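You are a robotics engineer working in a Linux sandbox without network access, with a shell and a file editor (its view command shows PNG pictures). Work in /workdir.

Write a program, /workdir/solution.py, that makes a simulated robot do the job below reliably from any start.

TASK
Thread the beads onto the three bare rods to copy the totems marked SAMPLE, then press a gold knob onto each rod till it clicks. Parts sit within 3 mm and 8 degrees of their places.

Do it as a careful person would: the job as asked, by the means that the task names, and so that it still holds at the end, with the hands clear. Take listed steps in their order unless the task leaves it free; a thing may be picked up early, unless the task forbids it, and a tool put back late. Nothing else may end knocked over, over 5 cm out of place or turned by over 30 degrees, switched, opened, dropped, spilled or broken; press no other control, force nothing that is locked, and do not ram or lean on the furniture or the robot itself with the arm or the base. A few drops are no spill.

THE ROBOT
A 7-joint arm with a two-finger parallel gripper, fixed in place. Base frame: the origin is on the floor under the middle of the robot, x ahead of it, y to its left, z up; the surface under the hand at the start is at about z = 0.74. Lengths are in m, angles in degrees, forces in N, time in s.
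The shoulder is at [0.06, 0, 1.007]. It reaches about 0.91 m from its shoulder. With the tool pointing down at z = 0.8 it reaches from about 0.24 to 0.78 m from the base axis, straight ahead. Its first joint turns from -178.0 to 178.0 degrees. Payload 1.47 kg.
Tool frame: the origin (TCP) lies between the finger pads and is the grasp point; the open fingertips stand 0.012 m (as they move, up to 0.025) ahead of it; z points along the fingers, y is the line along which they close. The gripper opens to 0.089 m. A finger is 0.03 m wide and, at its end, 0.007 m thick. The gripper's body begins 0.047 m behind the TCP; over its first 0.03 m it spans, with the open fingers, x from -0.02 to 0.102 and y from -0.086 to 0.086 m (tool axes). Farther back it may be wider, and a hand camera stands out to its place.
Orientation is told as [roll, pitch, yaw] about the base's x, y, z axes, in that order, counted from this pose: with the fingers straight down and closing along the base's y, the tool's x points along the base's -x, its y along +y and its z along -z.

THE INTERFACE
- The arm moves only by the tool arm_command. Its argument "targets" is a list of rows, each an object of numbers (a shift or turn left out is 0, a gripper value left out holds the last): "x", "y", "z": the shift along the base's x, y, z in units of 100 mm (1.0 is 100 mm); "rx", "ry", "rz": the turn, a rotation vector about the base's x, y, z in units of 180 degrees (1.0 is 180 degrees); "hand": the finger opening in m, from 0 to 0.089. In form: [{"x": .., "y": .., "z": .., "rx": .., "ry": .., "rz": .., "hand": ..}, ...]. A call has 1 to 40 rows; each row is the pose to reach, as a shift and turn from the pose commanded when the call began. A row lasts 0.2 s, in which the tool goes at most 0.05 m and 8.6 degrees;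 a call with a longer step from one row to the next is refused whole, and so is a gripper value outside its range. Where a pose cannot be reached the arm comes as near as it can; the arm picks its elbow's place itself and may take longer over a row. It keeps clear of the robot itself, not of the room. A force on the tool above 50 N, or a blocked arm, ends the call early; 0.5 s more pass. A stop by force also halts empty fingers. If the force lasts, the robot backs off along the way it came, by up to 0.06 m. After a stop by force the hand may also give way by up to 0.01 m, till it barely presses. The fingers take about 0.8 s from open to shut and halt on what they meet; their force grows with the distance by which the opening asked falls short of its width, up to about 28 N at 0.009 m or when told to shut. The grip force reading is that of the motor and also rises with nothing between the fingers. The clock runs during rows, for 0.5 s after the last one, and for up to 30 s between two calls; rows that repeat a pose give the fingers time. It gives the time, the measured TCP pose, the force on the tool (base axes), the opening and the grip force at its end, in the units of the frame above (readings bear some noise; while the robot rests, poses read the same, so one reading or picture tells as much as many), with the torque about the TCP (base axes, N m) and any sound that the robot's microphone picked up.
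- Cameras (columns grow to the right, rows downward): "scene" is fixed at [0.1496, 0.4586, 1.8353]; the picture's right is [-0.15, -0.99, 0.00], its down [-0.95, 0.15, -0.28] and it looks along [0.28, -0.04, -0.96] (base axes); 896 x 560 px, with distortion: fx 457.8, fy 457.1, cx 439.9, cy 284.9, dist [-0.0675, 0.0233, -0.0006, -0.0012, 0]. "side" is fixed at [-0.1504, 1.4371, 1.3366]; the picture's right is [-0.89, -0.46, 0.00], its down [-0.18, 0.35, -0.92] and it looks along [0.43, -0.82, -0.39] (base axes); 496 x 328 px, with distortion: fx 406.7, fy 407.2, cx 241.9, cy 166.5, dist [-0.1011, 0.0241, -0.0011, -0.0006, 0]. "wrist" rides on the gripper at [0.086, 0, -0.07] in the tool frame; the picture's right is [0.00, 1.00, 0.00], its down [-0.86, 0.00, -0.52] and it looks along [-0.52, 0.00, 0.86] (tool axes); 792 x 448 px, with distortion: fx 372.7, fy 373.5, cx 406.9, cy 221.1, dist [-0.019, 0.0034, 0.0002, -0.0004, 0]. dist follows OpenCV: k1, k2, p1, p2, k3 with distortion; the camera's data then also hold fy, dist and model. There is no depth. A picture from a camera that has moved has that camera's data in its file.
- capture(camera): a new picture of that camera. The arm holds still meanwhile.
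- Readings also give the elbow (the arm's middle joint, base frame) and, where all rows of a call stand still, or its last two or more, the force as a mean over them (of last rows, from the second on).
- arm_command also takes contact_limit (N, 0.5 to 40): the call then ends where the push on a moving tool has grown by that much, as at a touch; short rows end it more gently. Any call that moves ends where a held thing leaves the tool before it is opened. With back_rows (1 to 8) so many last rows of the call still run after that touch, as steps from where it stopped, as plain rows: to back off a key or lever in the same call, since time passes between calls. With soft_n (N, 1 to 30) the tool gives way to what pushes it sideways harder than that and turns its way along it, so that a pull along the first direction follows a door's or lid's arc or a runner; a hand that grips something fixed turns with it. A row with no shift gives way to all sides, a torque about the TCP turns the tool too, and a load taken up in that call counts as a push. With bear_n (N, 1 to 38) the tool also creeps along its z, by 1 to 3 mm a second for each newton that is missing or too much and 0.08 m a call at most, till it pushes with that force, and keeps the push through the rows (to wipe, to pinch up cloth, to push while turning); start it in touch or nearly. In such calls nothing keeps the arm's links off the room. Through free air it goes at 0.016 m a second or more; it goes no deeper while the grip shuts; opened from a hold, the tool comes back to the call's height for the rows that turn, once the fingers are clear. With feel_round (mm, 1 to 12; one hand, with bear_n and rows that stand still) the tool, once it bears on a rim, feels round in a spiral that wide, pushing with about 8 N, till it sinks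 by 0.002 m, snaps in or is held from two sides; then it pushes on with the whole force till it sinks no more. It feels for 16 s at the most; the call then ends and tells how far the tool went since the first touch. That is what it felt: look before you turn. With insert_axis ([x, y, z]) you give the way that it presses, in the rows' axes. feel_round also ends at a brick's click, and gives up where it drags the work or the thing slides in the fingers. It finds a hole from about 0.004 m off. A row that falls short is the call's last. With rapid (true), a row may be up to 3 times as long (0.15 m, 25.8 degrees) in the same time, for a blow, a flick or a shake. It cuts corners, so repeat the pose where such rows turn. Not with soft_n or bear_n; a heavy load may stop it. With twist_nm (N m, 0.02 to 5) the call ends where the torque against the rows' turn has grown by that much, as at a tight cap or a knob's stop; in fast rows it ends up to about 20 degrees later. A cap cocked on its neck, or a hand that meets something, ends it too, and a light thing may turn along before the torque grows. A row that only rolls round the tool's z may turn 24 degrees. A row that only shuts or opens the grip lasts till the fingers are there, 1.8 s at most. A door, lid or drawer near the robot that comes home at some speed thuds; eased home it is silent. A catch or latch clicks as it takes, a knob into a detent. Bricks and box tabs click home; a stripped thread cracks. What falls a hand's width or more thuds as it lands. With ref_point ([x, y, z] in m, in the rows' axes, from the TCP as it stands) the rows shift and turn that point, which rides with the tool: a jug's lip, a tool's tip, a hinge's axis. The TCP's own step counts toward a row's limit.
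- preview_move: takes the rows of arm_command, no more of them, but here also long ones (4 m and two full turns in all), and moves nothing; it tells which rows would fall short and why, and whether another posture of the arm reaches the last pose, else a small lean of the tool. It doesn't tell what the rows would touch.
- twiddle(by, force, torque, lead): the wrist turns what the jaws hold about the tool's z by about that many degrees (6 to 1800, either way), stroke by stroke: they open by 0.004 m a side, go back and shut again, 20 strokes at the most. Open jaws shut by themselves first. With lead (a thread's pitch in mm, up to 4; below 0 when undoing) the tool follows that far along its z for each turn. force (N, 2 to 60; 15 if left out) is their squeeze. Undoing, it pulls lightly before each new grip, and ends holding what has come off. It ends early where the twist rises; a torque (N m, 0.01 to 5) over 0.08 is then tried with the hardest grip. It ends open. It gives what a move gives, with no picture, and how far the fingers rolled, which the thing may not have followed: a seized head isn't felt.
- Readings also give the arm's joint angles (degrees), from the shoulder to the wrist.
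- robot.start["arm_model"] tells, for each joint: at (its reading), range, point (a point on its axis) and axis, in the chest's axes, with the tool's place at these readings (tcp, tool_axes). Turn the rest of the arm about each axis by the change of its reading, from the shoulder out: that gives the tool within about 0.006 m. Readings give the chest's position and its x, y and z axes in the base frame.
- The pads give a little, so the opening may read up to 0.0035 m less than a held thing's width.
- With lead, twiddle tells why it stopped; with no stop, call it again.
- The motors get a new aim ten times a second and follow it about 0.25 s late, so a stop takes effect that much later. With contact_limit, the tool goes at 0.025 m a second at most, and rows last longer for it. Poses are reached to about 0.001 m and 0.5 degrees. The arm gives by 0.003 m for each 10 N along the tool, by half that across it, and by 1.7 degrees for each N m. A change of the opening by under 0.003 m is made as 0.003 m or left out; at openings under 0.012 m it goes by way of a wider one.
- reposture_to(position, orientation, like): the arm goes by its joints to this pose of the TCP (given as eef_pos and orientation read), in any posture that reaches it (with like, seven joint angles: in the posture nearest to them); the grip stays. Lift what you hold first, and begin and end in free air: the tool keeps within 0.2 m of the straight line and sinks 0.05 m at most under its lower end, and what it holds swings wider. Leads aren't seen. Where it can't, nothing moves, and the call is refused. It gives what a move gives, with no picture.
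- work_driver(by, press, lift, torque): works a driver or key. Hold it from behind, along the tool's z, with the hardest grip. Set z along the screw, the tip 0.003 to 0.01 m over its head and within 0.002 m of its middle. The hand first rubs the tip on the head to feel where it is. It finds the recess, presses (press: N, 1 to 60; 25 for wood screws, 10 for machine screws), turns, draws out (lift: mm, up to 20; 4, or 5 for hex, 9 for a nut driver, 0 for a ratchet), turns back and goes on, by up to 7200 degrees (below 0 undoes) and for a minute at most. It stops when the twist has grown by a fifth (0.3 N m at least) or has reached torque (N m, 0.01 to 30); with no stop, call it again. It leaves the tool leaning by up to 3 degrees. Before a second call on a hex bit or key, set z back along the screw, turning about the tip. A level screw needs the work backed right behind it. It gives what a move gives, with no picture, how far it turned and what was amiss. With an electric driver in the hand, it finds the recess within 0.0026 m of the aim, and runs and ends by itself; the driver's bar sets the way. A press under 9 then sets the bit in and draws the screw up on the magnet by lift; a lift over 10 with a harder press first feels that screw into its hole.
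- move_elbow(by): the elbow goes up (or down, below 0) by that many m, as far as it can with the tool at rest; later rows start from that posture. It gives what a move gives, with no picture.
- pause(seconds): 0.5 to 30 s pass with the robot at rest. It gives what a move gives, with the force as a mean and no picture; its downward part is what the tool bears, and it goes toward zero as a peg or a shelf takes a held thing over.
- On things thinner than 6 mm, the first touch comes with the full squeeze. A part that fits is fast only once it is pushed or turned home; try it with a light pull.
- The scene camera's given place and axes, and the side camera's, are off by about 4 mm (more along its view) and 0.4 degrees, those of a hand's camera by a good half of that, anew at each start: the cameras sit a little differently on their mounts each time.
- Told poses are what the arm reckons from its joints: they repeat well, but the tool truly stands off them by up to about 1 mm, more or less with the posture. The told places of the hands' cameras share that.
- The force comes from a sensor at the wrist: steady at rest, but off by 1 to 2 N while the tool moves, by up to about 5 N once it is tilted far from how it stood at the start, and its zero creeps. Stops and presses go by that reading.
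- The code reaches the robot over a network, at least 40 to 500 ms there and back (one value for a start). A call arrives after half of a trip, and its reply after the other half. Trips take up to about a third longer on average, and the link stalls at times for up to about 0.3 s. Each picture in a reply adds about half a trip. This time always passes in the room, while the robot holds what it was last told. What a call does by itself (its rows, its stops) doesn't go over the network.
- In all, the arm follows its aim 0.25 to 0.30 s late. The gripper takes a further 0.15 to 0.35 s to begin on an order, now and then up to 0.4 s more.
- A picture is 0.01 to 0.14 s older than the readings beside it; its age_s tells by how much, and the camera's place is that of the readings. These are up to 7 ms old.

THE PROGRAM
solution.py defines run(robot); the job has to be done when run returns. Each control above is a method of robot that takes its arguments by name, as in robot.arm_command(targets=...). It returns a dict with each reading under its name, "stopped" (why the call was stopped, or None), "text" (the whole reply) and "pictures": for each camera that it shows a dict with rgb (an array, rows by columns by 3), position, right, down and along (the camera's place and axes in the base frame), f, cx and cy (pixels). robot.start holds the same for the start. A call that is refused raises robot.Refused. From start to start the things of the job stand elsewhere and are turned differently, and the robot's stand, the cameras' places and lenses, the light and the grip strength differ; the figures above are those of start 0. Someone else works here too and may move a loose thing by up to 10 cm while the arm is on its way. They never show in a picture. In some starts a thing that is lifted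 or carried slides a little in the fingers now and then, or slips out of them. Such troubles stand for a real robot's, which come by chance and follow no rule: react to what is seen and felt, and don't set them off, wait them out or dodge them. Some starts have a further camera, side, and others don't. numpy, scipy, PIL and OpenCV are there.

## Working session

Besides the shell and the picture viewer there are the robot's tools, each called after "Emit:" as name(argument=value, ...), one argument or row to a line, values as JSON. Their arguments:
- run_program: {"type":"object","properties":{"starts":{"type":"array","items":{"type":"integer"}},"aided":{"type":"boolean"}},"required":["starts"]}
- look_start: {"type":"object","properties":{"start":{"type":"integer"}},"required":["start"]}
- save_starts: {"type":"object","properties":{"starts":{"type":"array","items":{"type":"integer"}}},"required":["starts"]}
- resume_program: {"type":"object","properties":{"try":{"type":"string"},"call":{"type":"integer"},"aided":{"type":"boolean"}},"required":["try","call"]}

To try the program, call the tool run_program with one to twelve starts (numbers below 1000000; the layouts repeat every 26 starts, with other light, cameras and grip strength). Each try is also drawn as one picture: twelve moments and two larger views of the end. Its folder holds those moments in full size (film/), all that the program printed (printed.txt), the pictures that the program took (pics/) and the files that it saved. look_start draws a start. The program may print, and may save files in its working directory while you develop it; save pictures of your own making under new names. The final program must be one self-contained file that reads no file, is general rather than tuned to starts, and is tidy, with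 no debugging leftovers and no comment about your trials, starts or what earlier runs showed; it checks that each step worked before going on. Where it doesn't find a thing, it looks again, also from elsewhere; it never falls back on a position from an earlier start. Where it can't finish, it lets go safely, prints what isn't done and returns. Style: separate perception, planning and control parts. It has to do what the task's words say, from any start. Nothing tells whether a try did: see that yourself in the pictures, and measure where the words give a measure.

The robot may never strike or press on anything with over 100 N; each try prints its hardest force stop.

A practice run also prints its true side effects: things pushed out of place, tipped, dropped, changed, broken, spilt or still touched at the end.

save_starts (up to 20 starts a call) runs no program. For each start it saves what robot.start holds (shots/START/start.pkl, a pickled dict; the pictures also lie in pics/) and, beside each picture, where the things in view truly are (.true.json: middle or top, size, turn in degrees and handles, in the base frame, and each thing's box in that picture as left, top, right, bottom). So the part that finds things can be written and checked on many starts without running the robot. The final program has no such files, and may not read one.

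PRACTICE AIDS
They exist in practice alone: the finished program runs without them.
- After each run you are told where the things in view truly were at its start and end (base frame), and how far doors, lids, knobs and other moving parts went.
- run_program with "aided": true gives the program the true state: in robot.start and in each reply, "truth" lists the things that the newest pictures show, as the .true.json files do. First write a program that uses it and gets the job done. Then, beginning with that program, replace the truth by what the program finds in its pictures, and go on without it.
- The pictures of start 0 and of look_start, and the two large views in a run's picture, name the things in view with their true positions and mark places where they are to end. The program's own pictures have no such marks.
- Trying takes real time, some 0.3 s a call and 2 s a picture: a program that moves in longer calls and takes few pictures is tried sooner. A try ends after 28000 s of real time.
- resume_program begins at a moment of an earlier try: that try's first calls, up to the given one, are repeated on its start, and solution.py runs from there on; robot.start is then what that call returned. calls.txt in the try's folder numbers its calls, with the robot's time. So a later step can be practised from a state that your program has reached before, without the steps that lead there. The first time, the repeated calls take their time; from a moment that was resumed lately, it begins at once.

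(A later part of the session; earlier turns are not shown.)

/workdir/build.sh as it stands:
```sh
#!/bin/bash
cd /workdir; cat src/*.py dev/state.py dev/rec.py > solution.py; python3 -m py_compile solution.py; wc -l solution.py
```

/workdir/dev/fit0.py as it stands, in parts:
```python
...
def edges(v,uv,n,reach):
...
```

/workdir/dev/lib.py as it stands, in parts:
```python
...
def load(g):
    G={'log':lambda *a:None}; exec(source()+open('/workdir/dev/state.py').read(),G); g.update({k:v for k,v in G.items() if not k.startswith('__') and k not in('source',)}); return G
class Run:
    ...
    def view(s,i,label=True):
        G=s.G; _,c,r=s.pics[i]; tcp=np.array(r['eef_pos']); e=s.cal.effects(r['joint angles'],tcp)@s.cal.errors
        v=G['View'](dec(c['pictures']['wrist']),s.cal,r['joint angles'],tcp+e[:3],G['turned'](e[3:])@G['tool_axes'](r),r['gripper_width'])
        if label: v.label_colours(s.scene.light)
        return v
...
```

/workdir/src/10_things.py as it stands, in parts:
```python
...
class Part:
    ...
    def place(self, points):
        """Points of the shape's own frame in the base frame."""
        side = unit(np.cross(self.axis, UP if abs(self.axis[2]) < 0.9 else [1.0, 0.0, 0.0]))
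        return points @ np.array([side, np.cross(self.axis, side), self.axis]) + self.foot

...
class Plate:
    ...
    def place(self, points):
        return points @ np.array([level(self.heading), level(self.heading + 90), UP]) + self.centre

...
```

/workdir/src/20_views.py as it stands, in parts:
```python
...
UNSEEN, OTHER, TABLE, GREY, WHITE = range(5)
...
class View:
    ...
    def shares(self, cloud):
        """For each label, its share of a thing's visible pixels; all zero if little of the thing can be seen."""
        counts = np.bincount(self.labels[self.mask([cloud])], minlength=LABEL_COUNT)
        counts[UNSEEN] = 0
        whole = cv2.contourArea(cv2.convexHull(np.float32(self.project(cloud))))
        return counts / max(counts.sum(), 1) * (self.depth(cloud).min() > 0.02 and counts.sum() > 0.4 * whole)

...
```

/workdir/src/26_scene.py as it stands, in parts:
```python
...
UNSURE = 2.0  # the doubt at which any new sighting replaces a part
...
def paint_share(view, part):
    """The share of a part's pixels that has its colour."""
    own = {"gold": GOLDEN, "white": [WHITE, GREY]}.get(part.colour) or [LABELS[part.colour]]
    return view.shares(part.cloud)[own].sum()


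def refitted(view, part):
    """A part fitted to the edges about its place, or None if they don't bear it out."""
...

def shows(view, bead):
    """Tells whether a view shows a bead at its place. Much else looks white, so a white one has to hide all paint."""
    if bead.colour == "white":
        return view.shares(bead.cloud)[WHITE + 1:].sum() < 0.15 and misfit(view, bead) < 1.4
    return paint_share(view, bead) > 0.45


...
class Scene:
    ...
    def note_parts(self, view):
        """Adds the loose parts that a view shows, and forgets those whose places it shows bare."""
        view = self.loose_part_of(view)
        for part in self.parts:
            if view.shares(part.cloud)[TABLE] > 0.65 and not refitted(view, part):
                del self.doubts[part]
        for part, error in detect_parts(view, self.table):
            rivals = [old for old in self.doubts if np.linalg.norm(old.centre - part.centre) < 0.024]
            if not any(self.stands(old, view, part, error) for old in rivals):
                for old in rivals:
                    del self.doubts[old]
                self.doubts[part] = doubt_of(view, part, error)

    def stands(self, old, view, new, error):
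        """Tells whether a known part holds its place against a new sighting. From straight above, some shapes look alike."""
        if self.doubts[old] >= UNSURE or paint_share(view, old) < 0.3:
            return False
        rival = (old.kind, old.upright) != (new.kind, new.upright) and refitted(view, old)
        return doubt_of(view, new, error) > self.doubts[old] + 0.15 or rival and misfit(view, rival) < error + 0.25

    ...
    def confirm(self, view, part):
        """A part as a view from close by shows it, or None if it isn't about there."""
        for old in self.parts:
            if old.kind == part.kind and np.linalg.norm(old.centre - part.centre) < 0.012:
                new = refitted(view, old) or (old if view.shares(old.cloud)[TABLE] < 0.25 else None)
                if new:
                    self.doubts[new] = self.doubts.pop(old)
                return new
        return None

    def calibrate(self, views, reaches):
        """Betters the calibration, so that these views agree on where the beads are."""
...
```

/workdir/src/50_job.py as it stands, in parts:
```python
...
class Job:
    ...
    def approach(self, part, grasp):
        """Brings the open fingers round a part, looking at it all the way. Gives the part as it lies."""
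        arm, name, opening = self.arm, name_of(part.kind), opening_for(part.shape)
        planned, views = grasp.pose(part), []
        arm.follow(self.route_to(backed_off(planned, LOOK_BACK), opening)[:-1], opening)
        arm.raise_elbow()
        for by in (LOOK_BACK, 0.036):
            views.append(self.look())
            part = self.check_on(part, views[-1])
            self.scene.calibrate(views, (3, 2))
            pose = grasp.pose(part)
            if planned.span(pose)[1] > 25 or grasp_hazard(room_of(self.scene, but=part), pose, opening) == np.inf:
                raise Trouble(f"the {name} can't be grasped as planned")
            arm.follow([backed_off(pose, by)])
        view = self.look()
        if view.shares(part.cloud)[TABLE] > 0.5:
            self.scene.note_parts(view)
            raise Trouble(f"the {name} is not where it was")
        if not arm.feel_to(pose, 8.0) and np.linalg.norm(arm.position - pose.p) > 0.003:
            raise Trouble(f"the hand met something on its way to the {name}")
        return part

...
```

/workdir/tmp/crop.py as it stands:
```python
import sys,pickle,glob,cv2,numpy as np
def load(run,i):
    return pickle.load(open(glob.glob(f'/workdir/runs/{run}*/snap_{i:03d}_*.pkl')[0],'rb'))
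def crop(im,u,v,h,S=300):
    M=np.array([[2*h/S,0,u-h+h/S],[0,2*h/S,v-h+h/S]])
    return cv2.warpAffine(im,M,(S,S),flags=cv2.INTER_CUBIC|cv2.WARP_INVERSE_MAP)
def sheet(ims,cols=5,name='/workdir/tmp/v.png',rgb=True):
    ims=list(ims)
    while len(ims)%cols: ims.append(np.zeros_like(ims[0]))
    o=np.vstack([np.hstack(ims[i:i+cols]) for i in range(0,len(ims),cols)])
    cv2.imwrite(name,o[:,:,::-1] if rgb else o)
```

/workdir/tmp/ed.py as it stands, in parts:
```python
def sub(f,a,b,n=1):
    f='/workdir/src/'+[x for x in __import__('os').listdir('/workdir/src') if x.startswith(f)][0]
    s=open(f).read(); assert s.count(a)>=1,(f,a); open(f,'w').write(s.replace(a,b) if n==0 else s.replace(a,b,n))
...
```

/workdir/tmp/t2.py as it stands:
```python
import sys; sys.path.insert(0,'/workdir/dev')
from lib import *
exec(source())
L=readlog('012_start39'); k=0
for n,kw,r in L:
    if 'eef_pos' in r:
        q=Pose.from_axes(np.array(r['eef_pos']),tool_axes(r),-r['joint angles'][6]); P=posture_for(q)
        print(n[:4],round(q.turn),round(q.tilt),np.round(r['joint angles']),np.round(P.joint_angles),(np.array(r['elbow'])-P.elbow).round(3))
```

```bash
cd /workdir; cat src/40_control.py src/24_sample.py; cat tmp/e.py; cat dev/state.py dev/rec.py; cat tmp/ed.py
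```

```text
# ======================================================================================
# Control
# ======================================================================================

ROW_LENGTH, ROW_ANGLE, MOST_ROWS = 0.045, 8.0, 40


def steps_along(route, step=ROW_LENGTH):
    """The poses, one for each row, that lead along a route with a soft start and stop."""
    poses = []
    for a, b in zip(route, route[1:]):
        length, angle = a.span(b)
        count = int(np.ceil(max(length / step, angle / ROW_ANGLE, 1e-6)))
        shares = (np.arange(count) + 0.5) / count if count > 1 else []
        poses += [a.blend(b, share) for share in shares] + [b]
    return poses


class Arm:
    """Moves the arm. Rows count from the pose that it was last told, so that is kept track of."""

    def __init__(self, robot):
        self.robot, self.calibration = robot, Calibration(robot.start["arm_model"])
        self.reading, self.sounds = robot.start, ""
        self.pose = Pose(np.array(robot.start["eef_pos"]), -robot.start["joint angles"][6])
        self._adopt_measured_pose()

    @property
    def error(self):
        """The shift and the turn from the tool's pose as read to its true pose."""
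        shift, turn = np.split(self.calibration.effects(self.reading["joint angles"], self.reading["eef_pos"])
                               @ self.calibration.errors, 2)
        return shift, turned(turn)

    @property
    def position(self):
        return self.reading["eef_pos"] + self.error[0]

    @property
    def axes(self):
        return self.error[1] @ tool_axes(self.reading)

    @property
    def opening(self):
        return self.reading["gripper_width"]

    @property
    def force(self):
        return np.array(self.reading["ft_force"])

    @property
    def heard_click(self):
        return "snap" in self.sounds or "click" in self.sounds

    def _call(self, control, **arguments):
        try:
            self.reading = control(**arguments)
        except self.robot.Refused as refusal:
            raise Trouble(str(refusal)) from refusal
        self.sounds += str(self.reading.get("heard", ""))

    def _measured_aim(self):
        """The pose that the arm must have been told, to stand where it does under its load."""
        axes, load = tool_axes(self.reading), self.force * (np.linalg.norm(self.force) > 8)
        return self.reading["eef_pos"] - giving_way(axes, load), axes

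    def _adopt_measured_pose(self):
        self.told_p, self.told_axes = self._measured_aim()
        self.pose = Pose.from_axes(self.told_p + self.error[0], self.axes, self.pose.turn)

    def _send(self, poses, hand=None, **options):
        """One call. Tells whether the tool came to its last pose."""
        shift, turn = self.error
        aims = [(pose.p - shift, turn.T @ pose.axes) for pose in poses]
        grip = {} if hand is None else {"hand": float(np.clip(hand, 0.0, FULL_OPENING))}
        rows = [np.r_[(p - self.told_p) * 10, rotation_between(self.told_axes, axes) / np.pi] for p, axes in aims]
        self._call(self.robot.arm_command, **options,
                   targets=[dict(zip(("x", "y", "z", "rx", "ry", "rz"), row.tolist())) | grip for row in rows])
        (goal_p, goal_axes), (p, axes) = aims[-1], self._measured_aim()
        miss, twist = p - goal_p, rotation_between(goal_axes, axes)
        self.pose = poses[-1]
        if self.reading["stopped"] or np.linalg.norm(miss) > 0.003 or np.linalg.norm(twist) > np.radians(1.5):
            self._adopt_measured_pose()
            return False
        self.told_p, self.told_axes = goal_p + 0.2 * miss, turned(0.2 * twist) @ goal_axes
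        return True

    def follow(self, route, hand=None, step=ROW_LENGTH):
        """Goes through free air by these poses."""
        poses = steps_along([self.pose] + route, step) + route[-1:]
        for i in range(0, len(poses), MOST_ROWS):
            part = poses[i:i + MOST_ROWS]
            if self._send(part, hand):
                continue
            nearly = not self.reading["stopped"] and np.linalg.norm(self.pose.p - part[-1].p) < 0.015
            if not (nearly and self._send(steps_along([self.pose, part[-1]]), hand)):
                raise Trouble(self.reading["stopped"] or "the arm fell short of its goal")

    def feel_to(self, goal, limit, step=0.005):
        """Goes slowly to a pose, and tells whether it came there without a touch."""
        return self._send(steps_along([self.pose, goal], step), contact_limit=limit)

    def push(self, by):
        """Shifts the aim, also where the tool bears on something and so doesn't follow."""
        self._call(self.robot.arm_command, targets=[dict(zip("xyz", (by * 10).tolist()))])
        self.told_p, self.pose = self.told_p + by, self.pose.shifted(by)
        if self.reading["stopped"]:
            self._adopt_measured_pose()
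            raise Trouble(self.reading["stopped"])

    def set_fingers(self, opening):
        self._call(self.robot.arm_command, targets=[{"hand": float(min(opening, FULL_OPENING))}])

    def reposture(self, pose):
        """Goes to a pose in the plain posture, with the elbow up and the wrist unwound."""
        orientation = Rotation.from_matrix(pose.axes * [-1, 1, -1]).as_euler("xyz", degrees=True)
        self._call(self.robot.reposture_to, position=pose.p.tolist(), orientation=orientation.tolist(),
                   like=posture_for(pose).joint_angles)
        self.pose = pose
        self._adopt_measured_pose()

    def raise_elbow(self):
        """The elbow drifts sideways as the arm swings; this brings it back up."""
        if np.linalg.norm(posture_for(self.pose).elbow - self.reading["elbow"]) > 0.05:
            log('ELBOW', np.linalg.norm(posture_for(self.pose).elbow - self.reading["elbow"]), self.reading['joint angles'][2])
            with suppress(Trouble):
                self.reposture(self.pose)
            log('->', np.linalg.norm(posture_for(self.pose).elbow - self.reading["elbow"]), self.reading['joint angles'][2])

    def look(self):
        picture = self.robot.capture(camera="wrist")["pictures"]["wrist"]
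        return View(picture, self.calibration, self.reading["joint angles"], self.position, self.axes, self.opening)


# ======================================================================================
# Perception: reading the sample
# ======================================================================================

STOREY, STOREYS = 0.004, 45  # each bead is a whole number of storeys high
EDGE_WEIGHT = 10  # of a contour point against a pixel of paint
TINGES = {"red": "orange", "yellow": "orange", "orange": "red", "pink": "red"}  # what a neighbour's glow makes of a paint


def storeys(shape):
    return round(shape.height / STOREY)


def centre_on_paint(sample, views):
    """Moves the sample till its rods run down the middle of the painted columns in the pictures."""
    insides = [cv2.distanceTransform(cv2.morphologyEx(np.uint8(view.labels > WHITE), cv2.MORPH_CLOSE, np.ones((7, 7))), cv2.DIST_L2, 5)
               for view in views]
    rods = np.array([[(index - 1) * ROD_SPACING, 0, z] for index in range(3) for z in np.arange(0.005, 0.15, 0.003)])
    for step in (0.004, 0.001):
        shifts = np.array([[x, y, 0] for x in range(-5, 6) for y in range(-5, 6)]) * step
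        headings = sample.heading + np.arange(-5, 6) * step * 700
        points = np.array([replace(sample, heading=heading).place(rods) for heading in headings])[:, None] + shifts[:, None]
        scores = sum(view.lookup(inside, view.project(points)).sum(axis=2) for view, inside in zip(views, insides))
        turn, shift = np.unravel_index(scores.argmax(), scores.shape)
        sample.centre, sample.heading = sample.centre + shifts[shift], headings[turn]


def totem_evidence(view, foot):
    """For each shape and storey, how well a part there suits the picture.

    Gives its pixels in a cut-out, the support for its flanks by edges, and the cut-out's labels.
    """
    frame = view.project(box_corners((-0.03, -0.03, 0.0), (0.03, 0.03, STOREYS * STOREY + KNOB.height)) + foot)
    low, high = np.clip([frame.min(axis=0), frame.max(axis=0)], 0, view.size).astype(int)
    paint = cv2.dilate(view.labels * (view.labels > WHITE), np.ones((3, 3)))  # glossy rims look pale
    labels = np.where((paint > 0) & (view.labels <= WHITE), paint, view.labels)[low[1]:high[1], low[0]:high[0]]
    upward = unit(view.project(foot + UP * 0.1) - view.project(foot))
    masks, support = {}, {}
    for shape in (*BEAD_SHAPES, KNOB):
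        for storey in range(STOREYS + 1):
            _, pixels, normals = view.outline(shape.cloud + foot + UP * storey * STOREY, step=1.5)
            masks[shape, storey] = cv2.fillConvexPoly(np.zeros(np.maximum(labels.shape, 1), np.uint8), np.int32(pixels - low + 0.5), 1) > 0
            flank = (np.abs(normals @ upward) < 0.8) & view.inside(pixels, border=3) & ~view.lookup(view.hidden, pixels)
            offsets = view.edge_offsets((pixels - GLOSS_INSET * normals)[flank], normals[flank], 3) if flank.any() else np.zeros(0)
            support[shape, storey] = np.sum(1.2 - np.fmin(np.abs(offsets), 2.4))
    return masks, support, labels


def read_totem(views, foot, on_hand):
    """The beads of one totem from the bottom up: the stack, ending in a knob, that best explains the pictures.

    Paint counts for its own colour and against all others. White is too like the wall for that, so
    it rests on the edges alone. Kinds that aren't `on_hand` need a little more evidence.
    """
    evidence = [totem_evidence(view, foot) for view in views]

    def merits(shape, storey, above):
        counts, edges = np.zeros(LABEL_COUNT), 0.0
        for masks, support, labels in evidence:
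            visible = masks[shape, storey] & ~masks[above, storey + storeys(shape)] if above else masks[shape, storey]
            counts += np.bincount(labels[visible[:labels.shape[0], :labels.shape[1]]], minlength=LABEL_COUNT)
            edges += EDGE_WEIGHT * support[shape, storey]
        paint, seen = counts[WHITE + 1:].sum(), counts[UNSEEN + 1:].sum()
        if shape is KNOB:
            return {"gold": 2 * counts[GOLDEN].sum() - seen}
        scores = {colour: 2 * counts[LABELS[colour]] - seen for colour in PAINTS} | {"white": -paint}
        for colour, tinge in TINGES.items():
            scores[colour] += 1.5 * min(counts[LABELS[tinge]], 0.4 * counts[LABELS[colour]])
        return {colour: score + edges - len(views) * (40 + 150 * ((colour, shape) not in on_hand)) for colour, score in scores.items()}

    best = {}  # for a shape at a storey, the best stack from there up and its score
    for storey in range(STOREYS, -1, -1):
        best[KNOB, storey] = (merits(KNOB, storey, None)["gold"], [])
        for shape in BEAD_SHAPES:
            options = [(score + best[above, storey + storeys(shape)][0], [(colour, shape)] + best[above, storey + storeys(shape)][1])
                       for above in (*BEAD_SHAPES, KNOB) if (above, storey + storeys(shape)) in best
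                       for colour, score in merits(shape, storey, above).items()]
            if options:
                best[shape, storey] = max(options, key=lambda option: option[0])
    return max((best[shape, 0] for shape in BEAD_SHAPES), key=lambda option: option[0])[1]


def settled_reading(sample, fronts, others, on_hand):
    """Reads the three totems, and corrects the sample's place by their outlines, till the reading stays the same."""
    for _ in range(5):
        stacks = []
        for index in range(3):
            used = sum(sample.stacks[:index] + sample.stacks[index + 1:], [])
            stacks.append(read_totem(fronts, sample.rod(index), Counter(on_hand) - Counter(used)))
        if stacks == sample.stacks:
            break
        sample.stacks = stacks
        fit_to_edges([(view, sample) for view in fronts + others], {sample: np.c_[SLIDING_AND_TURNING, motions(0.003 * UP)]}, (8, 5, 3, 2))
    return sample


def read_sample(sample, fronts, others, on_hand):
    """The sample with its beads. A small error of height misleads, so the best of two readings is taken."""
    centre_on_paint(sample, fronts + others)
    readings = [settled_reading(Plate(at_height(sample.centre, SAMPLE_TOP + lift), sample.heading), fronts, others, on_hand)
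                for lift in (0.0, 0.003)]
    return min(readings, key=lambda reading: sum(misfit(view, reading) for view in fronts))
"""Compact digest of dev logs: one token per part, details only around troubles."""
import sys,glob,re
for d in sorted(glob.glob(f'/workdir/runs/{sys.argv[1]}*')):
    print('==',d.split('/')[-1]); out=''; peak=0
    for l in open(d+'/dev.txt'):
        l=re.sub(r' +',' ',l.strip()).replace('[ ','[').replace(' ]',']').replace('np.int64',''); h=l.split(' ',3); b=h[3]; w=b.split(); k=w[0]; at=h[0]+h[1]
        num=lambda s:[float(x) for x in re.findall(r'-?\d+\.?\d*(?:e-?\d+)?',s)]
        if k=='pick': out+=f' {w[1][:2]}{w[2][:3]}'+(f'(t{num(b)[-1]:.0f})' if num(b)[-1] else '')
        elif k=='sunk':
            n=num(b); F=n[1:3]
            out+=('.' if max(map(abs,F))<1.5 else f'[{F[0]:.0f},{F[1]:.0f}]') if w[1]=='True' else f'[{at} STOP {n[0]:.1f}]'
        elif k=='step': peak=max(peak,num(b)[3])
        elif k=='held':
            n=num(b)
            if n[1]<n[0]: out+=f'<{at} free {n[2]:.1f}>'
        elif k=='entered':
            n=num(b); out+=(f'{{{n[0]:.0f}:{n[1]},{n[2]} {peak:.0f}N}}' if max(map(abs,n[1:]))>0.55 or peak>2.5 else ''); peak=0
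        elif k=='base':
            n=num(b)
            if n[-1]>0.85 or max(map(abs,n[:2]))>1.5: out+=f'<{at} base {n[0]:.1f} {n[1]:.1f} m{n[2]:.2f}>'
        elif k=='line':
            n=num(b)
            if n[4]>0.65 or n[5]>3 or n[6]>4: out+=f'<{at} fit {n[4]:.2f} off {n[5]:.1f} {n[6]:.0f}>'
        elif k=='on':
            n=num(b)
            if n[0]<0.5: out+=f'<{at} on {n[0]:.2f} {n[1]:.2f}>'
        elif k=='sample':
            ok=b.count("['green bell', 'white ball', 'pink disc', 'yellow barrel', 'blue diamond'], ['blue bell', 'yellow disc', 'red ball', 'white disc', 'green barrel', 'pink diamond', 'blue disc'], ['orange bell', 'blue barrel', 'white diamond', 'green disc', 'yellow ball']")
            out+=f' sample ok' if ok else f'\n {at} {b}\n'
        elif k in('gripped','->','calibration') or 'left the tool' in b and k=='STOPPED': pass
        elif k=='ELBOW': out+='^'
        elif k=='put': out+=' put'
        elif k=='HEARD': out+=' '+b[6:] if 'snap' in b else f'\n {at} {b}'
        elif k in('press','pressed'): out+=f' {k}'+' '.join(f'{x:.0f}' if abs(x)>9.5 else f'{x:.1f}' for x in num(b)[:(2 if k=='press' else 6)])+('' if k=='pressed' or 'True' in b else ' NOTOUCH')
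        else: out+=f'\n {at} {b[:150]}'
    print(out)

def dump_state(j):
    P=lambda p:(p.colour,p.shape.name,p.centre,p.axis); L=lambda b:(b.centre,b.heading,[[(c,s.name) for c,s in st] for st in b.stacks],b.rod_lengths); s=j.scene; a=j.arm; c=a.calibration
    return dict(model=c.model,errors=c.errors.copy(),certainty=c.certainty,light=s.light,table=(s.table.centre,s.table.heading),base=L(s.base),sample=L(s.sample),parts=[(P(p),d) for p,d in s.doubts.items()],
                grip=P(j.grip) if j.grip else None,tilt=j.tilt_at_pick,workplace=j.workplace,turn=a.pose.turn)
def load_scene(d):
    SH={s.name:s for s in (*BEAD_SHAPES,KNOB)}; P=lambda t:Part(t[0],SH[t[1]],t[2],t[3]); L=lambda t:Plate(t[0],t[1],[[(c,SH[s]) for c,s in st] for st in t[2]],t[3])
    s=Scene(); s.light=d['light']; s.table=Table(*d['table']); s.base=L(d['base']); s.sample=L(d['sample']); s.doubts={P(p):x for p,x in d['parts']}
    c=Calibration(d['model']); c.errors=d['errors'].copy(); c.certainty=d['certainty']
    return s,c,P(d['grip']) if d['grip'] else None
def load_state(robot,d):
    robot.start['pictures']={'scene':dict(position=np.array(d['workplace'])+UP,along=-UP)}; robot.start['arm_model']=d['model']
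    j=Job(robot); j.scene,j.arm.calibration,j.grip=load_scene(d); j.tilt_at_pick=d['tilt']
    j.arm.pose=Pose(j.arm.position,d['turn']); j.arm._adopt_measured_pose()
    return j


class Recorder:
    def __init__(s,robot):
        import pickle; s.r=robot; s.start=robot.start; s.Refused=robot.Refused; s.f=open('log.pkl','wb'); s.pk=pickle; s.n=0; s.pics=0; s.put('start',{},robot.start)
    def put(s,name,kw,r):
        r=dict(r); r.pop('text',None) if name=='arm_command' else None
        if r.get('pictures'): r['pictures']={k:dict(v,rgb=cv2.imencode('.png',v['rgb'],[cv2.IMWRITE_PNG_COMPRESSION,1])[1]) for k,v in r['pictures'].items()}
        s.pk.dump((name,kw,r),s.f); s.f.flush()
        if r.get('heard'): log('HEARD',r['heard'])
        if r.get('stopped') and not 'contact_limit' in kw: log('STOPPED',r['stopped'])
        if 'clock' in r: s.clock=r['clock']
    def __getattr__(s,name):
        def call(**kw):
            s.n+=1; s.pics+=name=='capture'
            try: r=getattr(s.r,name)(**kw)
            except s.r.Refused as e:
                s.put(name,kw,{'refused':str(e)}); raise
            s.put(name,kw,r); return r
        return call
_run=run; _R=[]; _LOG=open('dev.txt','w')
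def log(*a):
    R=_R[0] if _R else None
    print(f'c{R.n} p{R.pics-1} t{R.clock:.0f}' if R else '',*[np.round(x,4 if np.abs(x).max()<1.5 else 1) if isinstance(x,np.ndarray) else round(float(x),3) if isinstance(x,(float,np.floating)) else x for x in a],file=_LOG,flush=True)
    if _J and _J[0].scene.base and _J[0].scene.sample and _J[0].scene.table:
        import pickle; pickle.dump((R.n,R.pics-1,a[0],dump_state(_J[0])),_ST); _ST.flush()
_J=[]; _ST=open('states.pkl','wb'); _init=Job.__init__
def _keep(j,robot): _init(j,robot); _J[:]=[j]
Job.__init__=_keep
def run(robot):
    np.set_printoptions(suppress=True); _R.append(Recorder(robot)); _run(_R[0])
def sub(f,a,b,n=1):
    f='/workdir/src/'+[x for x in __import__('os').listdir('/workdir/src') if x.startswith(f)][0]
    s=open(f).read(); assert s.count(a)>=1,(f,a); open(f,'w').write(s.replace(a,b) if n==0 else s.replace(a,b,n))
def between(f,a,b,new):
    f='/workdir/src/'+[x for x in __import__('os').listdir('/workdir/src') if x.startswith(f)][0]
    s=open(f).read(); i=s.index(a); j=s.index(b,i) if b else len(s); open(f,'w').write(s[:i]+new+s[j:])
```

```bash
cd /workdir; cat dev/lib.py | head -60; ls -t tmp/*.py | head -5; cat $(ls -t tmp/*.py | head -1)
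```

```text
import sys,glob,pickle,json,cv2,numpy as np,time
sys.path.insert(0,'/workdir/tmp')
from crop import crop,sheet
np.set_printoptions(suppress=True,precision=4,linewidth=170)
def readlog(run):
    f=open(glob.glob(f'/workdir/runs/{run}*/log.pkl')[0] if not run.startswith('/') else run+'/log.pkl','rb'); out=[]
    while True:
        try: out.append(pickle.load(f))
        except (EOFError,pickle.UnpicklingError): return out
def dec(p): return dict(p,rgb=cv2.imdecode(p['rgb'],1))
def shots(run):
    out=[]; last=None
    for n,kw,r in readlog(run):
        if 'eef_pos' in r: last=r
        if n=='capture': out.append((dec(r['pictures']['wrist']),last))
    return out
def truth(start):
    T={}
    for f in glob.glob(f'/workdir/shots/{start%26}/pics/*.true.json'):
        for t in json.load(open(f))['things']: T[t['name'].replace(' bead','')]=t
    return T
def source(): return ''.join(open(f).read() for f in sorted(glob.glob('/workdir/src/*.py')))
def mkviews(G,run,ids=None,mount=None,table=True):
    mount=np.zeros(6) if mount is None else mount
    S=shots(run); S=S if ids is None else [S[i] for i in ids]
    return [G['View'](p,mount,np.array(r['eef_pos']),G['tool_axes'](r),r['gripper_width']) for p,r in S]
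PAL=np.array([[0,0,0],[50,50,50],[130,100,80],[140,140,160],[255,255,255],[255,0,0],[255,128,0],[255,255,0],[0,200,0],[0,80,255],[255,100,220]],np.uint8)
def aim(run):
    c=readlog(run)[0][2]['pictures']['scene']; return c['position']+c['along']*(0.74-c['position'][2])/c['along'][2]
def show(G,v,things,ctr=None,h=None,S=260,reach=3,gamma=0.8,text=None):
    C=[c for t in things for c in t.contours(v,reach)]; allp=np.concatenate([c[1] for c in C])
    ctr=(allp.min(0)+allp.max(0))/2 if ctr is None else ctr; h=np.ptp(allp,axis=0).max()*0.62+2 if h is None else h
    im=crop((255*(v.rgb/255.)**gamma).astype(np.uint8),ctr[0],ctr[1],h,S).copy(); T=lambda x:tuple(np.round(((x-ctr+h)*S/(2*h)-0.5)*16).astype(int))
    for p in allp: cv2.circle(im,T(p),8,(0,255,255),-1,cv2.LINE_AA,4)
    for t in things:
        P,N,O=G['measure_edges'](v,t,reach); k=~np.isnan(O)
        for p in v.project(P[k])+N[k]*O[k,None]: cv2.circle(im,T(p),8,(255,0,0),-1,cv2.LINE_AA,4)
    if text: cv2.putText(im,text,(3,14),0,0.45,(255,255,0),1)
    return im
def states(run):
    f=open(glob.glob(f'/workdir/runs/{run}*/states.pkl')[0],'rb'); out=[]
    while True:
        try: out.append(pickle.load(f))
        except EOFError: return out
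def load(g):
    G={'log':lambda *a:None}; exec(source()+open('/workdir/dev/state.py').read(),G); g.update({k:v for k,v in G.items() if not k.startswith('__') and k not in('source',)}); return G
class Run:
    def __init__(s,G,run):
        s.G=G; s.L=readlog(run); s.st=states(run); s.name=run; s.pics=[]; last=None
        for i,(n,kw,r) in enumerate(s.L):
            if 'eef_pos' in r: last=r
            if n=='capture': s.pics.append((i,r,last))
    def state(s,call):
        """last state logged at or before a call"""
        c=[x for x in s.st if x[0]<=call] or s.st[:1]
        s.scene,s.cal,s.grip=s.G['load_scene'](c[-1][3]); return s.scene
    def view(s,i,label=True):
        G=s.G; _,c,r=s.pics[i]; tcp=np.array(r['eef_pos']); e=s.cal.effects(r['joint angles'],tcp)@s.cal.errors
        v=G['View'](dec(c['pictures']['wrist']),s.cal,r['joint angles'],tcp+e[:3],G['turned'](e[3:])@G['tool_axes'](r),r['gripper_width'])
        if label: v.label_colours(s.scene.light)
tmp/t.py
tmp/x_press.py
tmp/cc.py
tmp/mcb.py
tmp/mc.py
import sys,re; sys.path.insert(0,'dev')
from lib import *
G=load(globals()); out=[]
for f in sorted(glob.glob('runs/025*'))[int(sys.argv[1])::2]:
    run=f.split('/')[1]; R=Run(G,run); lines=[l.split() for l in open(f+'/dev.txt')]
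    for l,nx in zip(lines,lines[1:]):
        if len(l)>3 and l[3]=='pick':
            p0=int(l[1][1:]); nx=[x for x in lines[lines.index(l)+1:] if x[3] in('gripped','TROUBLE')][0]
            if int(nx[1][1:])!=p0+3: continue
            name=l[4]+' '+l[5]
            if l[4] not in('white','gold') and nx[3]=='gripped' and int(l[0][1:])%5: continue
            s0=R.state(int(l[0][1:])); pos=np.array(re.search(r'\[(.*)\]',' '.join(l))[1].split(),float)
            part=min(s0.parts,key=lambda q:np.linalg.norm(q.centre-pos)); R.state(int(nx[0][1:])); v2=R.view(p0+2); R.scene=s0
            s0.note_parts(v2); part=s0.confirm(v2,part) or part
            v=R.view(p0+3); new=copy.copy(part); fit_to_edges([(v,new)],{new:SLIDING/4},(8,4,2,2))
            t=R.truth(p0+3).get(name); off=np.linalg.norm((np.array(t['centre'])-part.centre)[:2])*1000 if t else -1
            gone=copy.copy(part); gone.centre=part.centre+level(R.view(p0+3,False).tool_axes[1,0]*0+heading_of(v.tool_axes[:,0]))*0.05
            g2=copy.copy(gone); fit_to_edges([(v,g2)],{g2:SLIDING/4},(8,4,2,2))
            out.append((name,round(v.shares(part.cloud)[TABLE],2),round(misfit(v,part),2),round(misfit(v,new),2),round(off),round(v.shares(gone.cloud)[TABLE],2),round(misfit(v,g2),2),run[9:],p0+3))
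pickle.dump(out,open(f'tmp/o{sys.argv[1]}.pkl','wb'))
```

```bash
cd /workdir; cat > tmp/p.py <<'E'
import sys; sys.path.insert(0,'tmp')
from ed import *
sub('26','''def shows(view, bead):''','''def lies_bare(view, part):
    """Tells whether a view shows the bare table at a part's place. A white bead in shadow has its hue, but has edges."""
    return view.shares(part.cloud)[TABLE] > 0.6 and not refitted(view, part)


def shows(view, bead):''')
sub('26','''            if view.shares(part.cloud)[TABLE] > 0.65 and not refitted(view, part):''','''            if lies_bare(view, part):''')
sub('26','''        if self.doubts[old] >= UNSURE or paint_share(view, old) < 0.3:
            return False''','''        moved = old.kind == new.kind and np.linalg.norm(old.centre - new.centre) > 0.008
        if moved or self.doubts[old] >= UNSURE or paint_share(view, old) < 0.3:
            return False''')
sub('26','''                if new:
                    self.doubts[new] = self.doubts.pop(old)
                return new''','''                if new:
                    self.doubts[new] = self.doubts.pop(old)
                else:
                    self.doubts[old] = UNSURE
                return new''')
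sub('50','''        if view.shares(part.cloud)[TABLE] > 0.5:
''','''        if lies_bare(view, part):
''')
E
python3 tmp/p.py
sed -e 's/new=copy.copy(part); fit_to_edges(\[(v,new)\],{new:SLIDING\/4},(8,4,2,2))/new=refitted(v,part)/' -e 's/g2=copy.copy(gone); fit_to_edges(\[(v,g2)\],{g2:SLIDING\/4},(8,4,2,2))/g2=refitted(v,gone)/' -e 's/round(misfit(v,new),2)/(round(misfit(v,new),2) if new else None)/' -e 's/round(misfit(v,g2),2)/lies_bare(v,gone),lies_bare(v,part)/' tmp/t.py > tmp/t2.py
(python3 tmp/t2.py 0 & python3 tmp/t2.py 1; wait) 2>&1 | tail -5
python3 - <<'E'
import pickle
o=pickle.load(open('/workdir/tmp/o0.pkl','rb'))+pickle.load(open('/workdir/tmp/o1.pkl','rb'))
print(len(o), 'false alarms',[x for x in o if x[7]], 'norefit',[x for x in o if x[3] is None])
print('max misfit',sorted([x[3] for x in o if x[3] is not None])[-5:], 'gone not detected', [(x[0],x[5]) for x in o if not x[6]])
E
```

```text
141 false alarms [('yellow disc', np.float64(0.99), 1.91, None, 58, np.float64(1.0), True, True, '124', 58), ('green barrel', np.float64(1.0), 2.0, None, 64, np.float64(0.94), True, True, '127', 88), ('white disc', np.float64(0.93), 2.0, None, 68, np.float64(1.0), True, True, '144', 59)] norefit [('yellow disc', np.float64(0.99), 1.91, None, 58, np.float64(1.0), True, True, '124', 58), ('green barrel', np.float64(1.0), 2.0, None, 64, np.float64(0.94), True, True, '127', 88), ('white disc', np.float64(0.93), 2.0, None, 68, np.float64(1.0), True, True, '144', 59)]
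max misfit [0.43, 0.47, 0.47, 0.49, 0.51] gone not detected [('green bell', np.float64(0.35)), ('gold knob', np.float64(0.35)), ('white diamond', np.float64(0.4)), ('white diamond', np.float64(0.6)), ('white diamond', np.float64(0.57)), ('white diamond', np.float64(0.56)), ('gold knob', np.float64(0.45))]
```

```bash
cd /workdir; ./build.sh; grep -n "" runs/025_start144/dev.txt | sed -n '/c18[0-9] /,/c22[0-9] /p' | grep -v step | cut -c1-170 | head -30; cat tmp/cc.py
```

```text
1982 solution.py
81:c182 p55 t285 entered 4 [-0.2  0.1]
82:c183 p55 t288 sunk True 60.15 [0, 0, 0]
83:c186 p56 t291 pick white disc [0.2924 0.1274 0.746 ] turn 0.0 tilt 0
84:c187 p56 t295 ELBOW 0.07 15.1
85:c188 p56 t296 -> 0.003 0.7
86:c193 p59 t300 TROUBLE the white disc is not where it was
87:c194 p59 t302 SEARCH white disc
88:c197 p60 t305 SEARCH white disc
89:c203 p62 t314 ELBOW 0.095 -23.2
90:c204 p62 t316 -> 0.004 -0.9
91:c213 p67 t326 SEARCH white disc
92:c215 p67 t332 ELBOW 0.104 25.1
93:c216 p67 t333 -> 0.004 1.1
94:c220 p69 t338 ELBOW 0.111 -26.4
"""calls: run c1 c2 (range), compact"""
import sys; sys.path.insert(0,'dev')
from lib import *
L=readlog(sys.argv[1])
for i in range(int(sys.argv[2]),int(sys.argv[3])+1):
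    n,kw,r=L[i]; t=kw.get('targets',[{}])
    if n=='capture': print(i,n); continue
    print(i,len(t),[round(t[-1].get(k,0)*100,1) for k in 'xyz'],t[-1].get('hand',''),kw.get('contact_limit',''),r.get('eef_pos'),r.get('ft_force'),r.get('gripper_width'),r.get('grip_force'),r.get('heard',''),(r.get('stopped') or '')[:70])
```

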